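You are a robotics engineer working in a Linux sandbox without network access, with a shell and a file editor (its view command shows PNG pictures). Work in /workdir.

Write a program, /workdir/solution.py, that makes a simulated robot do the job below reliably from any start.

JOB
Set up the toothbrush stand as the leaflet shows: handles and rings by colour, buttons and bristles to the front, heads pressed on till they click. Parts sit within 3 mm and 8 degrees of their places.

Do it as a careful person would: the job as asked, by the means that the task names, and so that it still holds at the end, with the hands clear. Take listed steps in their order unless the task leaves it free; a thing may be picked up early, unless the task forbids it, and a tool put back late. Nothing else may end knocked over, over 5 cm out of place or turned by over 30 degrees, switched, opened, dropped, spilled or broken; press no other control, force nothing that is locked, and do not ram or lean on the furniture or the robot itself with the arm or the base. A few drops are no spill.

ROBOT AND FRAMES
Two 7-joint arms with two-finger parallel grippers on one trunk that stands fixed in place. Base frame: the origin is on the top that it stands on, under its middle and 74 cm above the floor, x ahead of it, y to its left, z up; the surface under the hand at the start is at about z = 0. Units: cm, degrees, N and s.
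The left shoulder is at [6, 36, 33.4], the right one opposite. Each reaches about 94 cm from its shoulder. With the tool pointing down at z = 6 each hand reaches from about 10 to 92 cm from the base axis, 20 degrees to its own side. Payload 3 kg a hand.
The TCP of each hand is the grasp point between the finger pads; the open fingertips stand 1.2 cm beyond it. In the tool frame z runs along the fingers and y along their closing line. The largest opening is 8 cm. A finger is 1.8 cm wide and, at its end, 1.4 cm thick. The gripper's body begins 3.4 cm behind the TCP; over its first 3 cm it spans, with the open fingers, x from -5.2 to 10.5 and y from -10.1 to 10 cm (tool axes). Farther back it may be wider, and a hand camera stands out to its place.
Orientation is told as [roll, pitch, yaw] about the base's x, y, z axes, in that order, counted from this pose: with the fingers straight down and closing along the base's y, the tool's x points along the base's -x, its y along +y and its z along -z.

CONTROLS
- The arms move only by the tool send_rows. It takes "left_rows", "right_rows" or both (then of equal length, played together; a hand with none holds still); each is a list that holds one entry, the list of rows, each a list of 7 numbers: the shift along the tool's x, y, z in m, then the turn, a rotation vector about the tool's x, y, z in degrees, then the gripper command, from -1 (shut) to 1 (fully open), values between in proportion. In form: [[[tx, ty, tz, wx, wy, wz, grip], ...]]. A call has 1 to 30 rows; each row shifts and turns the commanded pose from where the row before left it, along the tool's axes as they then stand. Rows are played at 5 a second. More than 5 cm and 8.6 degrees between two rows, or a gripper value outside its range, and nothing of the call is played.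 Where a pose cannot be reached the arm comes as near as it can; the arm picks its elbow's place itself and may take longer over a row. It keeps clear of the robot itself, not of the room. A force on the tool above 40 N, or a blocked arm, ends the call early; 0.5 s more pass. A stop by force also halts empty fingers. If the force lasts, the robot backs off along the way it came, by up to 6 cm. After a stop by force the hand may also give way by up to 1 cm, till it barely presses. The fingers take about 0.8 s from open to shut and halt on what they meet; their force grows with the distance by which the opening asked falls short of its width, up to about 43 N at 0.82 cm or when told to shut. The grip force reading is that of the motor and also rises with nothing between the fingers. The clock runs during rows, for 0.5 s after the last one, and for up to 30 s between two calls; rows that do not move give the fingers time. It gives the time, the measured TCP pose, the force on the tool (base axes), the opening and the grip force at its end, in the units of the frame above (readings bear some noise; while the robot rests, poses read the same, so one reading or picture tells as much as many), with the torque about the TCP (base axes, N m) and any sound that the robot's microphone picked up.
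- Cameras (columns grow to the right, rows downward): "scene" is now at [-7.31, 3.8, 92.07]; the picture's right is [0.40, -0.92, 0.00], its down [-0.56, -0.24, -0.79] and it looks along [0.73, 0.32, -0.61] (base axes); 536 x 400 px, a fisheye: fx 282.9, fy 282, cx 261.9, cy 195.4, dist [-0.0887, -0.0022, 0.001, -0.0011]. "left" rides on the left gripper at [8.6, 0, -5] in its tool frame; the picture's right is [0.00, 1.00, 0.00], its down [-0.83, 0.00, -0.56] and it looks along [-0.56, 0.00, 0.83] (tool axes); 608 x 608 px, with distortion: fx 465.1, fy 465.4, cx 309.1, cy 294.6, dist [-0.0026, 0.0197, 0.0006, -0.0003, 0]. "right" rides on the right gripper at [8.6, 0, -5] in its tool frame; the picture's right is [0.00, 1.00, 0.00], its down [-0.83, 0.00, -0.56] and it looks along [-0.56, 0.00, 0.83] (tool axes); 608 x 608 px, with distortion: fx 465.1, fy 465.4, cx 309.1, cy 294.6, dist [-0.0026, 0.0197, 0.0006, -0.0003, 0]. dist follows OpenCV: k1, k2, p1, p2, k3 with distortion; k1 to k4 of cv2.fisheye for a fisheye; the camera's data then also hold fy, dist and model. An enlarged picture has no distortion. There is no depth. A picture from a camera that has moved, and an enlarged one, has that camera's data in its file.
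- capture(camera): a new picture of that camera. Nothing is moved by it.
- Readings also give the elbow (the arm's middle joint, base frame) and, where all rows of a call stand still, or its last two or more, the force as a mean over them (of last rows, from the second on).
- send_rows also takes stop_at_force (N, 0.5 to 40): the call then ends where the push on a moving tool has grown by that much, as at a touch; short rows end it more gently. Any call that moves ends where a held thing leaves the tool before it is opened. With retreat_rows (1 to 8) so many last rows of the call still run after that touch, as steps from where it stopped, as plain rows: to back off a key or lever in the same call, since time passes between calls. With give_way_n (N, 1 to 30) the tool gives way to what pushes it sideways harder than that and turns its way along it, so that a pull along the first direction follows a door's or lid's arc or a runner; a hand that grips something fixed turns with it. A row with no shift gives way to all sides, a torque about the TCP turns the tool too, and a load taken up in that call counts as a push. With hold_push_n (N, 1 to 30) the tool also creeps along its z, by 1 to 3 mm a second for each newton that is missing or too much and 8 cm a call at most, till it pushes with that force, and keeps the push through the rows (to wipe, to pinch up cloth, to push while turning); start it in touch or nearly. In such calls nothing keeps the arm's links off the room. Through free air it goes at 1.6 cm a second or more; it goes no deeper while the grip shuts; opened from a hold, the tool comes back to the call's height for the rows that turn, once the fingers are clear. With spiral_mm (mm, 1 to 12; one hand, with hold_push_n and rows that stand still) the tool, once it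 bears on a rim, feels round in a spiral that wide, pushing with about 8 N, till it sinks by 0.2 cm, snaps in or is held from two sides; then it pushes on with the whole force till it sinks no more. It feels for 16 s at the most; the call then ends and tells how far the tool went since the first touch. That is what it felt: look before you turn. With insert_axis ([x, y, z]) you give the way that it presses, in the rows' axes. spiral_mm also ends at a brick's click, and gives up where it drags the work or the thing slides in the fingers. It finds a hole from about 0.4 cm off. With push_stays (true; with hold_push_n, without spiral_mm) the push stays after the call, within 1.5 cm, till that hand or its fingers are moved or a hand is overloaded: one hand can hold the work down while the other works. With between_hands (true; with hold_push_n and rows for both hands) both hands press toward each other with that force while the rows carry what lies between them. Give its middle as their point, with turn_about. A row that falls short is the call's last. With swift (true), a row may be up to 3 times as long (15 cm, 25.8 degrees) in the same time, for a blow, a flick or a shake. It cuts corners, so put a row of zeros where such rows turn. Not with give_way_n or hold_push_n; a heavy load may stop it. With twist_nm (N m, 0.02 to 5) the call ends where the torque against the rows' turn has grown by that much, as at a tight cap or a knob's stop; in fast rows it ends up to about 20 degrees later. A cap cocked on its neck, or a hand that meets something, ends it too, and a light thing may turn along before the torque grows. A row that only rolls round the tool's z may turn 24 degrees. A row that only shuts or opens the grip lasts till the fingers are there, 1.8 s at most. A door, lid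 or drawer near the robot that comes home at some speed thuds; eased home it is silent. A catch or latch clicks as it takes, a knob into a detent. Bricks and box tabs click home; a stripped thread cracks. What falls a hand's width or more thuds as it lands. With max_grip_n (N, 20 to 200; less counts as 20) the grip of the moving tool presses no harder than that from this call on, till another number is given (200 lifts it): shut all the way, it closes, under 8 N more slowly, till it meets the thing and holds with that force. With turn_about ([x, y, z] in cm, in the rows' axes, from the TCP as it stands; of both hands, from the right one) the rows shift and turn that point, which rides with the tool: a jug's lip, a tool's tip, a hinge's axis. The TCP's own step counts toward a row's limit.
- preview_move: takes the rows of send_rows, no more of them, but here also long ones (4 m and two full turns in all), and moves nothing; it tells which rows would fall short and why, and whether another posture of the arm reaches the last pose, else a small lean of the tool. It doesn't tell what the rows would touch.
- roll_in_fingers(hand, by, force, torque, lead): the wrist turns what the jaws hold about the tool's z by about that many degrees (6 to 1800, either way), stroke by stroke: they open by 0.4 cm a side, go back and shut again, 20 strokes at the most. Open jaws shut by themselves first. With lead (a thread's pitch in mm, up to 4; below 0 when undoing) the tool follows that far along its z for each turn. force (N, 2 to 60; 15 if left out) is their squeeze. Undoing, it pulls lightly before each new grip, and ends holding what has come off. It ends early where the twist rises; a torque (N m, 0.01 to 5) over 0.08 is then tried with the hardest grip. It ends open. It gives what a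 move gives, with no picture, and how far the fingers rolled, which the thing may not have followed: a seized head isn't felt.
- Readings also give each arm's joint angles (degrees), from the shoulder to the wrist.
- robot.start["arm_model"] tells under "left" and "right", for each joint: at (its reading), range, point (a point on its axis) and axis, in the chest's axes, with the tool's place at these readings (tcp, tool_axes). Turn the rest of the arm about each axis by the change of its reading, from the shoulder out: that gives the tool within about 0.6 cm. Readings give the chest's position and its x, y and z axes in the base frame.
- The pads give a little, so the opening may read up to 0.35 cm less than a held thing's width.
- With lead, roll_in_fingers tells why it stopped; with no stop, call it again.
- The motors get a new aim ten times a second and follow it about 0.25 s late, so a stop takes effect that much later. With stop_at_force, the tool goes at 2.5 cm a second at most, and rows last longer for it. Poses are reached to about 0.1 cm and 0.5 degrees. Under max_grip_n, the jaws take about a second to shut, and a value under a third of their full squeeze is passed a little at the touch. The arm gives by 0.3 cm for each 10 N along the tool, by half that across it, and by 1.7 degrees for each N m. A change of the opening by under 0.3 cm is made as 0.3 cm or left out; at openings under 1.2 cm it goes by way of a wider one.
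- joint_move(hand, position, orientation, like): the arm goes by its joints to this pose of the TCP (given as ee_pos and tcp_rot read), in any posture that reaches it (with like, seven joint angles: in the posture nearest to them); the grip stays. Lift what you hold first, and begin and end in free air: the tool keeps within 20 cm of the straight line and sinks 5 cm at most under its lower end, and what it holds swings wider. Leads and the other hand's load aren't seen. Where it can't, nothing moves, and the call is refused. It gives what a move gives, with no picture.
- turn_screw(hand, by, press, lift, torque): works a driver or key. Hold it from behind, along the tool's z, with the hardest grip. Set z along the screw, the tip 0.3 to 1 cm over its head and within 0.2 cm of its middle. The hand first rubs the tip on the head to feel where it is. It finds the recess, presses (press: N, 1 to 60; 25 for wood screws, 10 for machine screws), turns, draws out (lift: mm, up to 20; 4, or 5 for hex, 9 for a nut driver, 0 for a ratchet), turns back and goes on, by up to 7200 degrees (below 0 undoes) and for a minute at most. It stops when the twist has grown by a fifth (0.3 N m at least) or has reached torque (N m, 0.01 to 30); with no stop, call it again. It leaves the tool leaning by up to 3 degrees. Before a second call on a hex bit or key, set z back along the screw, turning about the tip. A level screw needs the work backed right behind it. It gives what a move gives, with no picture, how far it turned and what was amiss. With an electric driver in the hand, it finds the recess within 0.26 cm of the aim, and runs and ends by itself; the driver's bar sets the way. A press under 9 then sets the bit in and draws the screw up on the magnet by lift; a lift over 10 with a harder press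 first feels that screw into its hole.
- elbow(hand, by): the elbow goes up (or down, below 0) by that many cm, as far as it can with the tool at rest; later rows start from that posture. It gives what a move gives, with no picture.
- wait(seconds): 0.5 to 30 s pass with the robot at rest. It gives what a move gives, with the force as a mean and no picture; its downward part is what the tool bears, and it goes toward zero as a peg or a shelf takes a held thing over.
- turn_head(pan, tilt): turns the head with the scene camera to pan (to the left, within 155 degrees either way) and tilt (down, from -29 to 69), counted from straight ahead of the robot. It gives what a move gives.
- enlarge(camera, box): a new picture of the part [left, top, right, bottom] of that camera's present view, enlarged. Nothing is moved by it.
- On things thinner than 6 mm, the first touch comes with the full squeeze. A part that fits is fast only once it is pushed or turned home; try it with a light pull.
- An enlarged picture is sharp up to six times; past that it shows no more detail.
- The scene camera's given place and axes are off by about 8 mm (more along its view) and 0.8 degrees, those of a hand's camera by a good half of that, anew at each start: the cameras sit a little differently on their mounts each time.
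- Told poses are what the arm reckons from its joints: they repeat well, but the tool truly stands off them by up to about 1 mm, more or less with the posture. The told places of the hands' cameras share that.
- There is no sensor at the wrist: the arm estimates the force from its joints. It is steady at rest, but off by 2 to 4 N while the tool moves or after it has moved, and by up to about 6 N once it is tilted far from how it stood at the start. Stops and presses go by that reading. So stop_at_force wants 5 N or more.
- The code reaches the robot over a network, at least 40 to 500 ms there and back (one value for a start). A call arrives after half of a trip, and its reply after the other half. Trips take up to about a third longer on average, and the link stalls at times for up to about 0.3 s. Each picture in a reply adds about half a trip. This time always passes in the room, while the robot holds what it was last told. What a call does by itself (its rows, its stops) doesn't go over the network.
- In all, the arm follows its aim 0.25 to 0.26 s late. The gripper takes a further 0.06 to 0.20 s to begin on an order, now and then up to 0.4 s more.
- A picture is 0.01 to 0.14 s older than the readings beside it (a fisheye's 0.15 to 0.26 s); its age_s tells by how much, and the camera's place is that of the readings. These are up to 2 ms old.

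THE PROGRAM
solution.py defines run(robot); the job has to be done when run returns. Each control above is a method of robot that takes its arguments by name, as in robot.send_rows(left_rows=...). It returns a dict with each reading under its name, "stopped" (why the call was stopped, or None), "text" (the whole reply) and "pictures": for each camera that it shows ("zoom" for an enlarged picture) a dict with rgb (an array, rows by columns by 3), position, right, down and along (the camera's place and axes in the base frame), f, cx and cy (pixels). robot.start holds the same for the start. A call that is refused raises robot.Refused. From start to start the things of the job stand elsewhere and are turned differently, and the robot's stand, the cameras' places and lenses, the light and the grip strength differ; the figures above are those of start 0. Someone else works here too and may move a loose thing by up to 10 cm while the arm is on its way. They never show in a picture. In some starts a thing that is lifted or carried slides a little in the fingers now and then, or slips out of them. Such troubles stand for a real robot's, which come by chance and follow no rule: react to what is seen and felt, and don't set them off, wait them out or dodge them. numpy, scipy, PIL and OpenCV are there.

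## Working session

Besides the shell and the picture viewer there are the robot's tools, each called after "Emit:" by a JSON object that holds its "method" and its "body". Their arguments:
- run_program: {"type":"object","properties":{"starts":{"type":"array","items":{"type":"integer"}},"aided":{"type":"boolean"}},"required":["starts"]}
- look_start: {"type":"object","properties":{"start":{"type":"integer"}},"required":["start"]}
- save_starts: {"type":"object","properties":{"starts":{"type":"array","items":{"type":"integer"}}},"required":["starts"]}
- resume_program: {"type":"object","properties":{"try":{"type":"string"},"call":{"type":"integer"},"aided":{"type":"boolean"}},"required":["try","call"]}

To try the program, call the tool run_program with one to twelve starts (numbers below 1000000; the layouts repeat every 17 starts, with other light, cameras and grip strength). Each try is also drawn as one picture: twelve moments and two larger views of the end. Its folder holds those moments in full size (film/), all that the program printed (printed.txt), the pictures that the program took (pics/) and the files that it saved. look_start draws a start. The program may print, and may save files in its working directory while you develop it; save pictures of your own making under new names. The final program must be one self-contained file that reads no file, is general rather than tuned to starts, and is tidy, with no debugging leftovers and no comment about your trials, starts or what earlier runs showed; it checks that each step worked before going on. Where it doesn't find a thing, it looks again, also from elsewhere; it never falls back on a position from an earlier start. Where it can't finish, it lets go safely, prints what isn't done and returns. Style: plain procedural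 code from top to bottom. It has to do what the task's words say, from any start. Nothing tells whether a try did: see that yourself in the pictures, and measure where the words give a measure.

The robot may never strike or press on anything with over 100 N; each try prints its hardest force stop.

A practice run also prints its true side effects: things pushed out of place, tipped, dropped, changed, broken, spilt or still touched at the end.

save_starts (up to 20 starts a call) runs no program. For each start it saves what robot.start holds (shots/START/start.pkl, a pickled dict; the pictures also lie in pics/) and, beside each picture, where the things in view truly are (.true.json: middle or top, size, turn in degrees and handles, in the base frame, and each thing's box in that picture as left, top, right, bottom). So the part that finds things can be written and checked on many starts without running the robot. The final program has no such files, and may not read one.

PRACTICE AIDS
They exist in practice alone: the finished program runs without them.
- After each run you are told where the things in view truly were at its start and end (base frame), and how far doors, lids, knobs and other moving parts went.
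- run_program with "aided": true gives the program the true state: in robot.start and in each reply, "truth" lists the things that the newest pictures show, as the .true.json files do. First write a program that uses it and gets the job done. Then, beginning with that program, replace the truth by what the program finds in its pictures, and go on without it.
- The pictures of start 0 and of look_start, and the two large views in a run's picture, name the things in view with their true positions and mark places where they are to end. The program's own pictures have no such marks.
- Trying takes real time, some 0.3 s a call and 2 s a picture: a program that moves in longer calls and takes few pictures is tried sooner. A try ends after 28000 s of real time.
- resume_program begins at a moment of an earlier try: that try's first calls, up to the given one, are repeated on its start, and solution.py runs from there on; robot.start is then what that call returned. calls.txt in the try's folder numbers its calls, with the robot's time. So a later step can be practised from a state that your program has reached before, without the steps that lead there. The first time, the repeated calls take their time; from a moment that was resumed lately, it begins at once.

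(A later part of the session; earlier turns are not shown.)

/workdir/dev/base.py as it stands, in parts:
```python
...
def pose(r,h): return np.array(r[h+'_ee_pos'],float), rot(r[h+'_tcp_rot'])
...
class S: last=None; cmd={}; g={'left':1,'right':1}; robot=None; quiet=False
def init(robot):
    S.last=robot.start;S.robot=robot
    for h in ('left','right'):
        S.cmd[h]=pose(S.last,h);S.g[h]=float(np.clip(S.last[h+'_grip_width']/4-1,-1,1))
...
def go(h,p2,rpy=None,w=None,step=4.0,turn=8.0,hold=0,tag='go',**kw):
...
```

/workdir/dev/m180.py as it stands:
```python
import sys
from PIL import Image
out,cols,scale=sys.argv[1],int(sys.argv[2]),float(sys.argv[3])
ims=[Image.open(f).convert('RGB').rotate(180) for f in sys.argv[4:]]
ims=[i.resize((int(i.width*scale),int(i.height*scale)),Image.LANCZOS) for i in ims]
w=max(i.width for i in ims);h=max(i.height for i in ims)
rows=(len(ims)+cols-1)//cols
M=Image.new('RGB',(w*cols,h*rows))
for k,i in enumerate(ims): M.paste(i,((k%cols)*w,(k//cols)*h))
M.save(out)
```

```bash
cd /workdir; cat > dev/exp1.py <<'E'
def truth(r,name):
    return [(t['centre'],t.get('yaw'),t.get('tilt')) for t in r.get('truth',{}).get('things',[]) if name in t['name']] if isinstance(r.get('truth'),dict) else [(t['centre'],t.get('yaw'),t.get('tilt')) for t in r.get('truth',[]) if name in t['name']]
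def run(robot):
    init(robot);S.quiet=True
    O=np.array([46.1,2.02])
    Z=-0.08
    def cap(h,name):
        r=robot.capture(camera=h);print('   truth',truth(r,name))
    def job(h,name,src,dst,z0,z1,g,w,depth,safe,tilt=0,press=False):
        o=[0,-tilt,180 if h=='right' else -179.99]
        src=np.array(src,float);dst=O+dst
        print('==',name)
        go(h,[*S.cmd[h][0][:2],safe+g]);go(h,[*src,safe+g],o,w=min(8,w+2))
        go(h,[*src,z0+g+Z+3.5]);go(h,[*src,z0+g+Z],step=1,hold=1);cap(h,name)
        go(h,None,w=0,hold=2,max_grip_n=200 if name in('head','handle') else 25,tag='grip');cap(h,name)
        go(h,[*src,z0+g+Z+3],step=1);go(h,[*src,safe+g],step=3)
        go(h,[*dst,safe+g],step=3);go(h,[*dst,z1+depth+g+Z+.5],step=2,hold=1,tag='hover');cap(h,name)
        r=go(h,[*dst,z1+g+Z+(-.6 if press else 0)],step=.25,stop_at_force=30 if press else 7,tag='down');cap(h,name)
        go(h,None,w=min(8,w+1.2),hold=2,tag='open')
        go(h,S.cmd[h][0]+[0,0,4],step=1.5);cap(h,name)
    go('right',[55,-35,35],[0,0,90]);go('right',[55,-35,35],[0,0,180])
    go('left',[55,25,35],[0,0,-90]);go('left',[55,25,35],[0,0,-179.99])
    job('left','cup',[41.6,24],[-3.6,-10.5],.9,2.3,7.4,5.6,.8,12)
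    job('left','cup',[41.6,35],[-3.6,-3],.9,2.3,7.4,5.6,.8,12)
    job('left','floss',[60.6,-3],[-3.6,10.8],.9,2.3,4.0,4.2,1.4,12)
    job('left','pump',[61.6,35],[-3.6,4.2],.9,2.3,11,3.6,1.6,12)
    job('left','pot',[60.6,8],[2.6,11.5],.9,2.3,5.7,3.2,1.4,14)
    job('left','timer',[60.6,17],[2.6,6.4],.9,2.3,7.9,2.1,1.6,13,tilt=25)
    go('left',S.cmd['left'][0]+[0,0,15]);go('left',[55,40,35],[0,0,-179.99])
    for y,d in((-18.5,-5),(-25.5,-11),(-32.5,1)): job('right','handle',[41.6,y],[2.6,d],.9,2.3,12.3,2.3,2.4,19)
    for y,d in((-18,-11),(-24.5,1),(-31,-5)): job('right','ring',[60.1,y],[2.6,d],.9,14.55,1.35,2,2.75,19)
    for y,d in((-18,-11),(-24.5,-5),(-31,1)): job('right','head',[51.6,y],[2.6,d],.9,15.35,3.9,1.4,1.95,24,press=True)
    go('right',S.cmd['right'][0]+[0,0,10]);go('right',[55,-35,35])
    for y,d in((23,-11),(29.8,-5),(36.6,1)): job('left','cover',[52.6,y],[2.6,d],.9,13.3,9.3,2.9,9,25)
    go('left',S.cmd['left'][0]+[0,0,5]);go('left',[64,0,22],[0,-30,-179.99]);cap('left','')
E
cat dev/base.py dev/exp1.py > solution.py
```

```text
(no output)
```

Emit:
{"method": "run_program", "body": {"starts": [0], "aided": true}}

```text
start 0: the program ran to its end; ended at 473 s after 320 calls; force stops 0; side effects: none; picture: runs/008_start0/film.png
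truly, at the start (base frame, cm): toothbrush handle middle [41.6, -25.5, 8.4], turned 90.0 degrees; marker ring middle [60.1, -18.0, 1.3], turned 90.0 degrees; travel cover middle [52.6, 23.0, 5.9], turned 90.0 degrees; toothbrush handle middle [41.6, -18.5, 8.4], turned 90.0 degrees; marker ring middle [60.1, -31.0, 1.3], turned 90.0 degrees; travel cover middle [52.6, 29.8, 5.9], turned 90.0 degrees; toothbrush handle middle [41.6, -32.5, 8.4], turned 90.0 degrees; marker ring middle [60.1, -24.5, 1.3], turned 90.0 degrees; travel cover middle [52.6, 36.6, 5.9], turned 90.0 degrees; rinsing cup middle [41.6, 24.0, 5.2], turned 90.0 degrees; rinsing cup middle [41.6, 35.0, 5.2], turned 90.0 degrees; toothpaste pump middle [61.6, 35.0, 7.7], turned 90.0 degrees; sand timer middle [60.6, 17.0, 5.2], turned 90.0 degrees; dental pick pot middle [60.6, 8.0, 4.1], turned 90.0 degrees; floss case middle [60.6, -3.0, 3.2], turned 90.0 degrees; brush head middle [51.7, -31.0, 4.4], turned 90.0 degrees
truly, at the end (base frame, cm): toothbrush handle middle [48.8, -9.0, 9.8], turned 88.0 degrees; marker ring middle [48.8, -9.0, 15.1], turned 100.0 degrees; travel cover middle [48.7, -9.0, 18.5], turned 90.0 degrees; toothbrush handle middle [48.7, -3.0, 9.8], turned 90.0 degrees; marker ring middle [48.7, -3.0, 15.1], turned 90.0 degrees; travel cover middle [48.6, -3.0, 18.5], turned 90.0 degrees; toothbrush handle middle [48.7, 3.1, 9.8], turned 90.0 degrees; marker ring middle [48.7, 3.0, 15.1], turned 90.0 degrees; travel cover middle [48.6, 3.0, 18.5], turned 90.0 degrees; rinsing cup middle [42.5, -8.6, 6.6], turned 90.0 degrees; rinsing cup middle [42.4, -1.0, 6.6], turned 90.0 degrees; toothpaste pump middle [42.5, 6.2, 9.1], turned 90.0 degrees; sand timer middle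 [48.7, 8.3, 6.6], turned 90.0 degrees; dental pick pot middle [48.7, 13.5, 5.5], turned 90.0 degrees; floss case middle [42.5, 12.8, 4.6], turned 90.0 degrees; brush head middle [48.8, 3.1, 19.0], turned 90.0 degrees
.1, -0.1, 0.1] F [0.0, 0.2, 1.6] w 2.85 24.8 j [9, 13, -2, 143, 1, 24, -173]  414.2 
   truth [([48.7, -9.0, 18.5], 90.0, 0), ([52.6, 29.8, 5.9], 90.0, 1), ([52.6, 36.6, 5.9], 90.0, 0)]
hover l [48.7, -2.98, 32.02] err [-0.1, -0.07, -0.25] [0.1, -0.1, 0.1] F [-0.6, 0.0, -0.1] w 2.85 25.5 j [25, 6, 18, 113, -2, 61, -136]  422.6 
   truth [([48.7, -9.0, 18.5], 90.0, 0), ([48.6, -3.0, 27.8], 90.0, 1), ([52.6, 36.6, 5.9], 90.0, 0)]
down l [48.7, -2.98, 22.52] err [-0.06, -0.14, -0.05] [0.0, -0.1, 0.1] F [-1.0, 1.2, 3.8] w 2.85 25.2 j [25, 13, 18, 119, -5, 48, -134]  432.0 
   truth [([48.7, -9.0, 18.5], 90.0, 0), ([48.7, -3.1, 18.5], 90.0, 0), ([52.6, 36.6, 5.9], 90.0, 0)]
open l [48.7, -2.98, 22.52] err [-0.12, -0.01, -0.23] [0.0, -0.1, 0.1] F [-0.9, 0.4, 1.6] w 4.03 0.1 j [25, 13, 18, 120, -5, 48, -134]  434.1 
   truth [([48.7, -9.0, 18.5], 90.0, 0), ([48.6, -3.0, 18.5], 90.0, 0), ([52.6, 36.6, 5.9], 90.0, 0)]
== cover
   truth [([48.7, -9.0, 18.5], 90.0, 0), ([48.6, -3.0, 18.5], 90.0, 0), ([52.6, 36.6, 5.9], 90.0, 0)]
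grip l [52.6, 36.6, 10.12] err [-0.13, 0.01, -0.19] [0.0, -0.1, 0.1] F [1.0, -2.0, -0.1] w 2.85 25.5 j [6, 12, -6, 144, 3, 23, -183]  447.4 
   truth [([48.7, -9.0, 18.5], 90.0, 0), ([48.6, -3.0, 18.5], 90.0, 0), ([52.6, 36.6, 5.9], 90.0, 0)]
hover l [48.7, 3.02, 32.02] err [-0.14, -0.08, -0.23] [0.0, -0.1, 0.1] F [-0.6, 0.3, 0.2] w 2.85 25.4 j [22, -1, 15, 122, 0, 59, -142]  456.0 
   truth [([48.7, -9.0, 18.5], 90.0, 0), ([48.6, -3.0, 18.5], 90.0, 0), ([48.6, 3.0, 27.8], 90.0, 0)]
down l [48.7, 3.02, 22.52] err [-0.14, -0.03, -0.03] [0.0, -0.1, 0.1] F [0.1, 0.1, 4.9] w 2.85 25.7 j [22, 6, 15, 128, -2, 46, -140]  465.4 
   truth [([48.7, -9.0, 18.5], 90.0, 0), ([48.6, -3.0, 18.5], 90.0, 0), ([48.6, 3.0, 18.5], 90.0, 0)]
open l [48.7, 3.02, 22.52] err [-0.14, -0.03, -0.03] [0.0, -0.1, 0.1] F [0.7, -0.2, 0.9] w 4.03 0.0 j [22, 6, 15, 128, -2, 46, -140]  467.6 
   truth [([48.7, -9.0, 18.5], 90.0, 0), ([48.6, -3.0, 18.5], 90.0, 0), ([48.6, 3.0, 18.5], 90.0, 0)]
   truth [([48.8, -9.0, 9.8], 88.0, 0), ([48.8, -9.0, 15.1], 100.0, 0), ([48.7, -9.0, 18.5], 90.0, 0), ([48.7, -3.0, 9.8], 90.0, 0), ([48.7, -3.0, 15.1], 90.0, 0), ([48.6, -3.0, 18.5], 90.0, 0), ([48.7, 3.1, 9.8], 90.0, 0), ([48.7, 3.0, 15.1], 90.0, 0), ([48.6, 3.0, 18.5], 90.0, 0), ([42.5, -8.6, 6.6], 90.0, 0), ([42.4, -1.0, 6.6], 90.0, 0), ([42.5, 6.2, 9.1], 90.0, 0), ([48.7, 8.3, 6.6], 90.0, 0), ([48.7, 13.5, 5.5], 90.0, 0), ([42.5, 12.8, 4.6], 90.0, 0), ([48.8, 3.1, 19.0], 90.0, 0)]
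```

```bash
cd /workdir; python3 - <<'E'
import re
for l in open('runs/008_start0/printed.txt'):
    l=l.rstrip()
    if l.startswith('   truth'): continue
    l=re.sub(r' j \[.*?\]','',l); l=l.replace(', ',',')
    if l.startswith(('open',)): continue
    print(l[:230])
E
```

```text
== cup
grip l [41.6,24.0,8.22] err [0.02,-0.02,0.0] [-0.1,-0.0,-0.0] F [-0.2,1.2,0.6] w 5.62 26.3  21.0
hover l [42.5,-8.48,10.92] err [0.0,0.0,-0.02] [-0.1,-0.1,-0.0] F [-0.4,0.6,-1.3] w 5.62 25.6  29.0
down l [42.5,-8.48,9.62] err [0.0,0.0,0.08] [-0.7,-0.1,-0.0] F [-0.9,1.6,2.2] w 5.62 25.6  31.3
== cup
grip l [41.6,35.0,8.22] err [-0.01,0.02,-0.13] [-0.1,-0.0,-0.0] F [0.8,1.0,-1.0] w 5.62 25.5  44.3
hover l [42.5,-0.98,10.92] err [-0.09,-0.11,-0.11] [0.0,-0.1,-0.0] F [-0.7,1.4,0.1] w 5.62 26.2  52.3
down l [42.5,-0.98,9.62] err [-0.04,-0.06,-0.03] [-0.3,-0.1,-0.0] F [-0.4,1.3,1.1] w 5.62 25.5  54.6
== floss
grip l [60.6,-3.0,4.82] err [-0.1,-0.06,-0.15] [0.2,0.1,-0.0] F [-1.0,0.2,1.5] w 4.22 25.8  66.3
hover l [42.5,12.82,8.12] err [-0.04,-0.04,-0.17] [0.2,0.1,-0.0] F [0.3,0.6,0.2] w 4.22 26.2  73.5
down l [42.5,12.82,6.22] err [-0.05,0.0,-0.14] [0.2,0.1,-0.0] F [-0.7,0.1,1.3] w 4.22 25.5  76.2
== pump
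grip l [61.6,35.0,11.82] err [-0.04,-0.02,-0.19] [0.2,0.1,-0.0] F [0.2,0.8,0.9] w 3.55 26.0  88.9
hover l [42.5,6.22,15.32] err [0.02,-0.08,-0.16] [0.2,0.1,-0.0] F [-0.3,-0.8,-1.4] w 3.55 25.7  96.8
down l [42.5,6.22,13.22] err [0.02,-0.05,-0.15] [0.2,0.1,-0.0] F [0.6,-0.3,0.8] w 3.55 25.4  99.6
== pot
grip l [60.6,8.0,6.52] err [-0.02,-0.04,-0.14] [0.2,0.1,-0.0] F [0.6,1.0,0.9] w 3.18 25.8  111.3
hover l [48.7,13.52,9.82] err [0.0,-0.07,-0.19] [0.2,0.1,-0.0] F [-0.7,-0.1,-0.1] w 3.18 26.4  118.2
down l [48.7,13.52,7.92] err [-0.03,-0.06,-0.12] [0.2,0.1,-0.0] F [0.6,0.5,1.9] w 3.18 25.5  120.8
== timer
grip l [60.6,17.0,8.72] err [-0.01,-0.07,-0.21] [0.1,-0.0,-0.2] F [-0.4,-0.7,-0.6] w 2.11 25.2  132.7
hover l [48.7,8.42,12.22] err [-0.02,-0.08,-0.23] [0.1,-0.0,-0.3] F [0.8,-0.7,1.3] w 2.11 26.3  139.7
down l [48.7,8.42,10.12] err [-0.05,-0.08,-0.17] [0.2,-0.0,-0.2] F [0.5,0.6,1.3] w 2.11 25.7  142.6
== handle
grip r [41.6,-18.5,13.12] err [0.06,0.01,-0.02] [-0.2,-0.1,-0.0] F [1.2,-1.2,0.1] w 2.55 43.5  158.5
hover r [48.7,-2.98,17.42] err [-0.01,0.03,0.05] [-0.1,-0.1,-0.0] F [0.5,-2.0,-1.1] w 2.55 43.2  166.5
down r [48.7,-2.98,14.52] err [0.04,0.05,0.09] [-0.1,-0.1,-0.0] F [0.8,-1.0,0.2] w 2.55 43.2  170.0
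== handle
grip r [41.6,-25.5,13.12] err [0.04,0.04,-0.0] [-0.1,-0.1,-0.0] F [1.0,-0.7,0.3] w 2.55 42.9  182.2
hover r [48.7,-8.98,17.42] err [0.06,0.05,0.01] [-0.1,-0.1,-0.0] F [0.2,-1.2,0.1] w 2.55 43.1  191.5
down r [48.7,-8.98,14.52] err [0.04,0.05,0.09] [-0.1,-0.1,-0.0] F [-0.8,-2.1,-0.1] w 2.55 42.7  195.0
== handle
grip r [41.6,-32.5,13.12] err [0.08,0.01,0.06] [-0.2,-0.1,-0.0] F [0.8,-1.5,1.6] w 2.55 43.2  207.6
hover r [48.7,3.02,17.42] err [0.1,0.01,0.06] [-0.1,-0.1,-0.0] F [0.6,-1.4,-0.5] w 2.55 42.6  216.9
down r [48.7,3.02,14.52] err [0.15,0.04,0.11] [-0.1,-0.1,-0.0] F [1.0,-0.1,1.1] w 2.55 42.6  220.3
== ring
grip r [60.1,-18.0,2.17] err [0.14,0.01,0.06] [-0.1,-0.1,-0.0] F [-1.1,-1.0,1.8] w 1.96 25.2  232.6
hover r [48.7,-8.98,19.07] err [0.14,-0.02,0.06] [-0.1,-0.1,-0.0] F [1.7,-1.3,0.8] w 1.96 24.9  239.2
down r [48.7,-8.98,15.82] err [0.16,-0.01,0.22] [-0.1,-0.1,-0.0] F [0.1,-2.3,3.3] w 1.96 24.9  243.1
== ring
grip r [60.1,-24.5,2.17] err [0.11,-0.01,0.06] [-0.1,0.0,0.0] F [-0.2,-2.2,2.5] w 1.96 25.2  255.0
hover r [48.7,3.02,19.07] err [0.1,0.0,-0.01] [-0.1,0.0,0.0] F [1.5,0.1,1.6] w 1.96 25.1  262.4
down r [48.7,3.02,15.82] err [0.18,-0.01,0.19] [-0.1,0.0,0.0] F [-0.2,-2.9,2.3] w 1.96 25.3  266.3
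== ring
grip r [60.1,-31.0,2.17] err [0.18,-0.01,0.02] [-0.1,0.0,0.0] F [1.0,-0.8,2.2] w 1.96 24.9  278.9
hover r [48.7,-2.98,19.07] err [0.15,0.04,-0.0] [-0.1,0.0,0.0] F [0.8,-2.5,1.1] w 1.96 25.0  286.6
down r [48.7,-2.98,15.82] err [0.15,0.05,0.15] [-0.1,-0.1,-0.0] F [0.3,-1.5,3.0] w 1.96 25.1  290.5
== head
grip r [51.6,-18.0,4.72] err [0.13,0.02,0.06] [0.0,0.0,0.0] F [-0.3,-2.4,2.7] w 1.11 42.5  302.4
hover r [48.7,-8.98,21.62] err [0.15,0.07,0.0] [-0.0,-0.1,0.0] F [-0.6,-1.3,1.2] w 1.07 43.5  309.5
down r [48.7,-8.98,18.57] err [0.32,0.1,0.84] [0.1,-0.3,0.0] F [-1.1,-2.9,15.3] w 1.07 43.3  313.2 ['heard: snap']
== head
grip r [51.6,-24.5,4.72] err [0.18,0.05,0.04] [0.0,-0.2,0.0] F [-1.1,-0.8,0.6] w 1.11 42.9  327.4
hover r [48.7,-2.98,21.62] err [0.19,0.05,0.02] [0.1,-0.2,0.0] F [-1.8,-1.7,2.1] w 1.11 43.3  335.4
down r [48.7,-2.98,18.57] err [0.35,0.22,1.07] [0.3,-0.5,0.1] F [-1.8,-3.0,19.1] w 1.11 42.8  339.1
== head
grip r [51.6,-31.0,4.72] err [0.15,0.04,0.07] [0.0,0.0,0.1] F [1.2,-1.9,0.7] w 1.07 43.0  352.2
hover r [48.7,3.02,21.62] err [0.19,0.15,0.06] [0.0,0.0,0.1] F [0.3,-1.9,-0.6] w 1.07 42.8  361.0
down r [48.7,3.02,18.57] err [0.32,0.25,0.9] [0.2,-0.2,0.1] F [0.7,-3.7,16.1] w 1.07 42.9  364.7 ['heard: snap']
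== cover
grip l [52.6,23.0,10.12] err [0.0,-0.04,-0.18] [-0.1,-0.2,-0.2] F [0.3,0.1,0.7] w 2.85 24.9  382.4
hover l [48.7,-8.98,32.02] err [-0.07,-0.1,-0.2] [-0.1,-0.2,-0.2] F [0.3,0.7,-0.6] w 2.85 24.9  390.7
down l [48.7,-8.98,22.52] err [-0.02,-0.12,-0.02] [-0.1,-0.2,-0.2] F [-0.7,-0.4,6.0] w 2.85 25.4  400.1
== cover
grip l [52.6,29.8,10.12] err [-0.02,-0.06,-0.22] [0.1,-0.1,0.1] F [0.0,0.2,1.6] w 2.85 24.8  414.2
hover l [48.7,-2.98,32.02] err [-0.1,-0.07,-0.25] [0.1,-0.1,0.1] F [-0.6,0.0,-0.1] w 2.85 25.5  422.6
down l [48.7,-2.98,22.52] err [-0.06,-0.14,-0.05] [0.0,-0.1,0.1] F [-1.0,1.2,3.8] w 2.85 25.2  432.0
== cover
grip l [52.6,36.6,10.12] err [-0.13,0.01,-0.19] [0.0,-0.1,0.1] F [1.0,-2.0,-0.1] w 2.85 25.5  447.4
hover l [48.7,3.02,32.02] err [-0.14,-0.08,-0.23] [0.0,-0.1,0.1] F [-0.6,0.3,0.2] w 2.85 25.4  456.0
down l [48.7,3.02,22.52] err [-0.14,-0.03,-0.03] [0.0,-0.1,0.1] F [0.1,0.1,4.9] w 2.85 25.7  465.4
```

```bash
cd /workdir; F=($(ls runs/008_start0/pics/*.png | grep -v 000_)); echo ${#F[@]}; L=""; for j in 1 2 3 4 5 7 10 13 16; do L="$L ${F[$((j*5+2))]}"; done; python3 dev/m180.py view/a.png 3 0.85 $L; L=""; for j in 1 2 3 4 5 7 10 13 16; do L="$L ${F[$((j*5))]}"; done; python3 dev/m180.py view/b.png 3 0.6 $L
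```

```text
91
```

View /workdir/view/a.png

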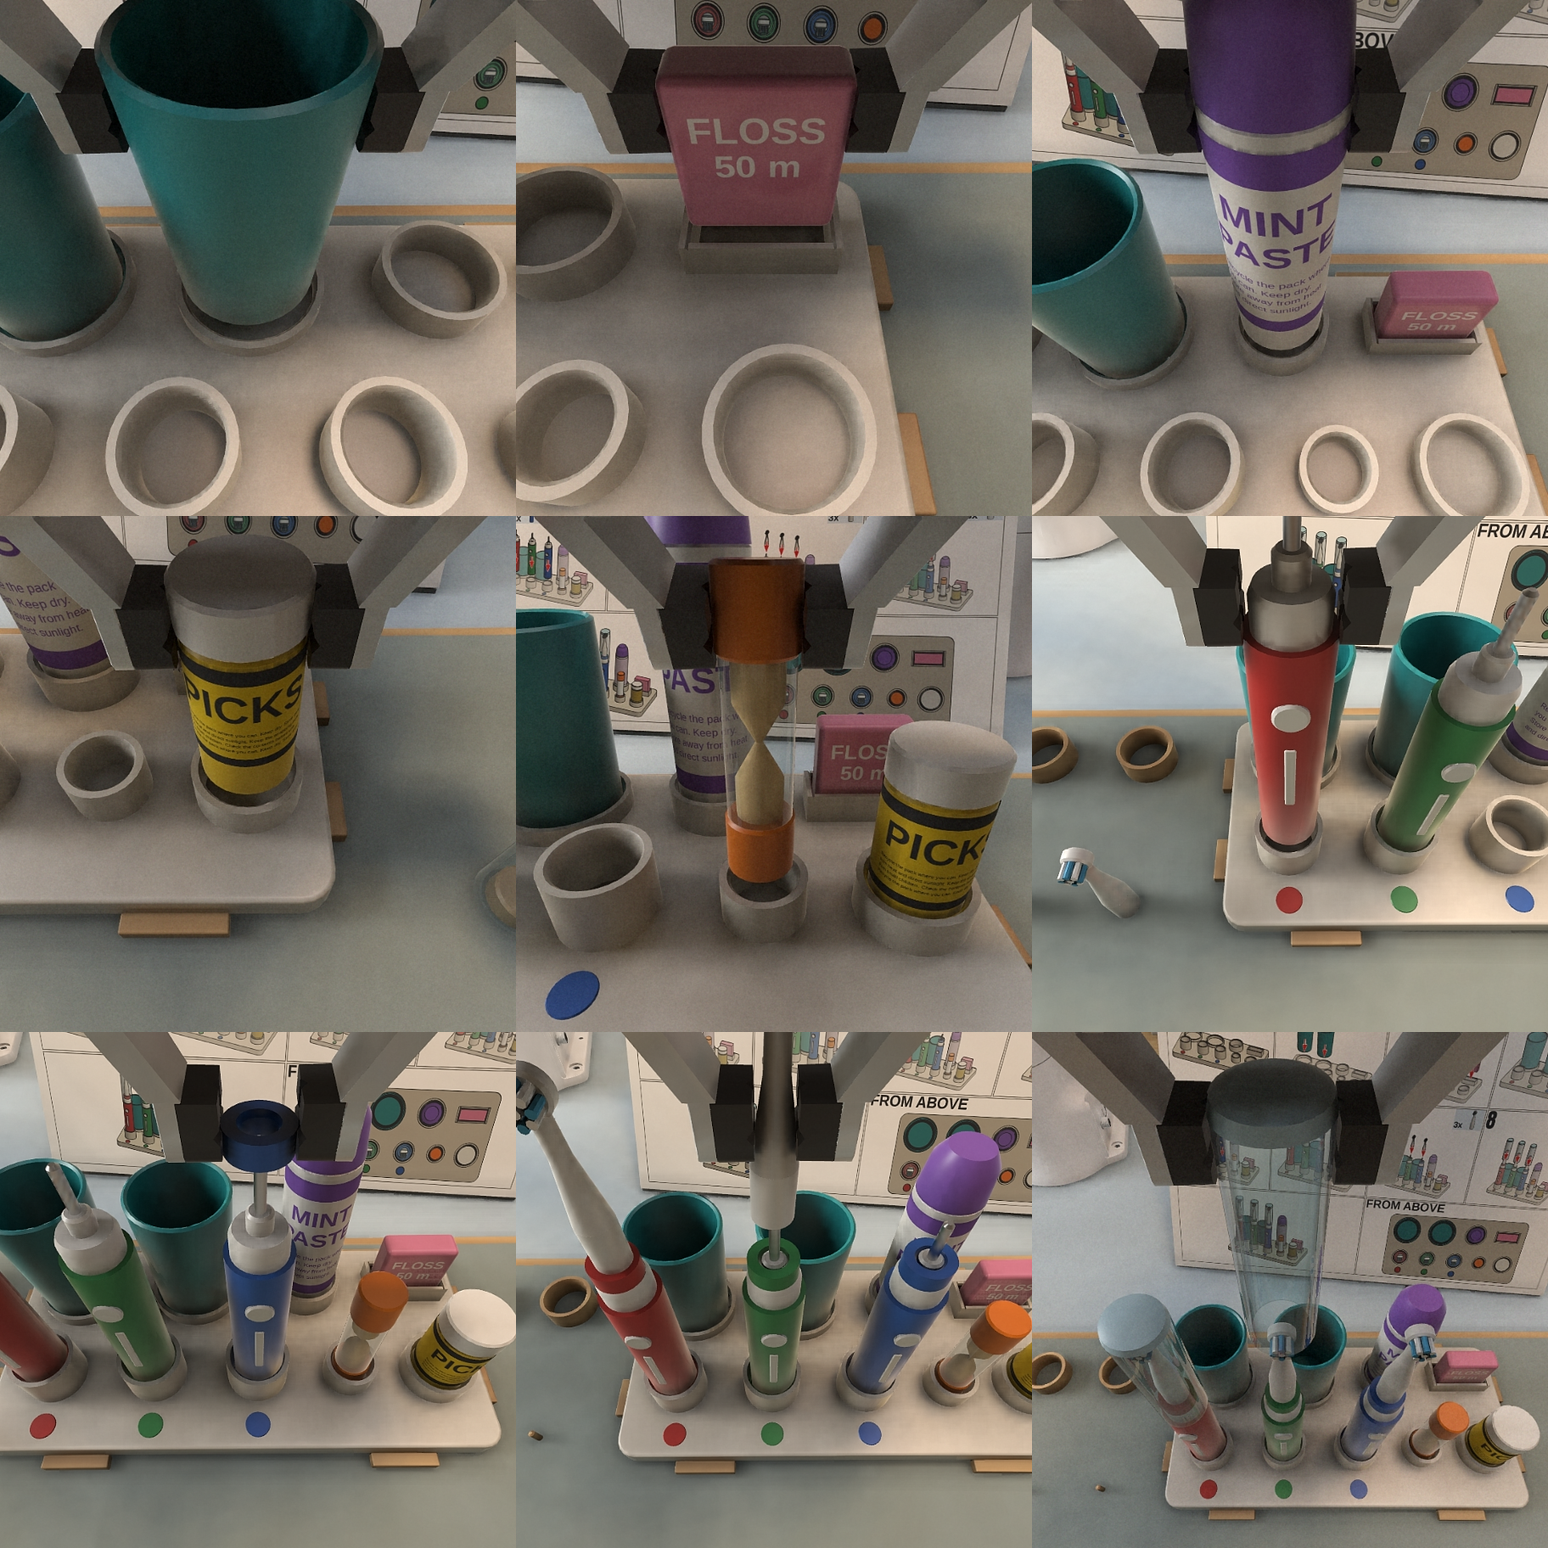

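```bash
cd /workdir; cat > dev/exp2.py <<'E'
import sys,builtins
LOG=open('log.txt','w')
def print(*a): builtins.print(*a,file=LOG,flush=True)
def things(r):
    t=r.get('truth',[]);return t['things'] if isinstance(t,dict) else t
def near(r,name,p):
    L=[t for t in things(r) if name in t['name'] and 'centre' in t]
    return min(L,key=lambda t:np.linalg.norm(np.array(t['centre'])-p)) if L else None
def run(robot):
    init(robot);S.quiet=True
    O=np.array([46.1,2.02]);Z=0
    H=dict(cup=8.5,floss=4.6,pump=13.6,pot=6.4,timer=8.6,handle=15,ring=.8,head=6.9,cover=10)
    def cap(h,name,p,tag):
        r=robot.capture(camera=h);t=near(r,name,p)
        if t is None: print('   ',tag,'NOT SEEN');return None
        d=np.array(t['centre'])-p
        print('   ',tag,np.round(d,2).tolist(),t['yaw'],t['tilt'],'<<<<<<' if np.linalg.norm(d)>.33 or t['tilt']>2 else '');return t
    def sync(h): S.cmd[h]=(pose(S.last,h)[0],S.cmd[h][1])
    def job(h,name,src,dst,z0,z1,g,w,depth,safe,tilt=0,press=False):
        o=[0,-tilt,180 if h=='right' else -179.99]
        src=np.array(src,float);dst=O+dst
        print('==',name,S.last['clock'])
        go(h,[*S.cmd[h][0][:2],safe+g]);go(h,[*src,safe+g],o,w=min(8,w+2),hold=2);sync(h)
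        go(h,[*src,z0+g+Z+3.5]);go(h,[*src,z0+g+Z],step=1,hold=1,stop_at_force=8)
        t=cap(h,name,[*src,z0+H[name]/2],'pre')
        if t is not None and np.linalg.norm(np.array(t['centre'][:2])-src)>.35 and t['tilt']<10:
            src=np.array(t['centre'][:2]);go(h,[*S.cmd[h][0][:2],safe+g]);go(h,[*src,safe+g]);go(h,[*src,z0+g+Z+3.5]);go(h,[*src,z0+g+Z],step=1,hold=1,stop_at_force=8)
        go(h,None,w=0,hold=2,max_grip_n=200,tag='grip')
        go(h,[*src,z0+g+Z+3],step=1);go(h,[*src,safe+g],step=3)
        go(h,[*dst,safe+g],step=3,hold=2);sync(h);go(h,[*dst,z1+depth+g+Z+1],step=2,hold=1,tag='hover')
        t=cap(h,name,pose(S.last,h)[0]+[0,0,H[name]/2-g],'held')
        if press:
            go(h,[*dst,z1+g+Z+.3],step=.3,stop_at_force=7,tag='down')
            go(h,None,hold=14,hold_push_n=28,tag='press');sync(h)
        else: go(h,[*dst,z1+g+Z],step=.3,stop_at_force=7,tag='down')
        go(h,None,w=min(8,w+1.2),hold=2)
        go(h,S.cmd[h][0]+[0,0,4],step=1.5)
    go('right',[55,-35,35],[0,0,90]);go('right',[55,-35,35],[0,0,180])
    go('left',[55,25,35],[0,0,-90]);go('left',[55,25,35],[0,0,-179.99])
    job('left','cup',[41.6,24],[-3.6,-10.5],.9,2.3,7.4,5.6,.8,12)
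    job('left','cup',[41.6,35],[-3.6,-3],.9,2.3,7.4,5.6,.8,12)
    job('left','floss',[60.6,-3],[-3.6,10.8],.9,2.3,4.0,4.2,1.4,12)
    job('left','pump',[61.6,35],[-3.6,4.2],.9,2.3,11,3.6,1.6,12)
    job('left','pot',[60.6,8],[2.6,11.5],.9,2.3,5.7,3.2,1.4,14)
    job('left','timer',[60.6,17],[2.6,6.4],.9,2.3,7.9,2.1,1.6,13,tilt=25)
    go('left',S.cmd['left'][0]+[0,0,15]);go('left',[55,40,35],[0,0,-179.99])
    for y,d in((-18.5,-5),(-25.5,-11),(-32.5,1)): job('right','handle',[41.6,y],[2.6,d],.9,2.3,12.0,2.7,2.4,19)
    for y,d in((-18,-11),(-24.5,1),(-31,-5)): job('right','ring',[60.1,y],[2.6,d],.9,14.7,1.35,2,2.6,19)
    for y,d in((-18,-11),(-24.5,-5),(-31,1)): job('right','head',[51.6,y],[2.6,d],.9,15.5,3.9,1.4,1.8,24,press=True)
    go('right',S.cmd['right'][0]+[0,0,10]);go('right',[55,-35,35])
    for y,d in((23,-11),(29.8,-5),(36.6,1)): job('left','cover',[52.6,y],[2.6,d],.9,13.5,9.3,2.9,9,25)
    go('left',S.cmd['left'][0]+[0,0,5]);go('left',[64,0,22],[0,-30,-179.99]);r=robot.capture(camera='left')
    print([(t['name'][-6:],t['centre'],t.get('yaw'),t.get('tilt')) for t in things(r)])
E
cat dev/base.py dev/exp2.py > solution.py
```

```text
(no output)
```

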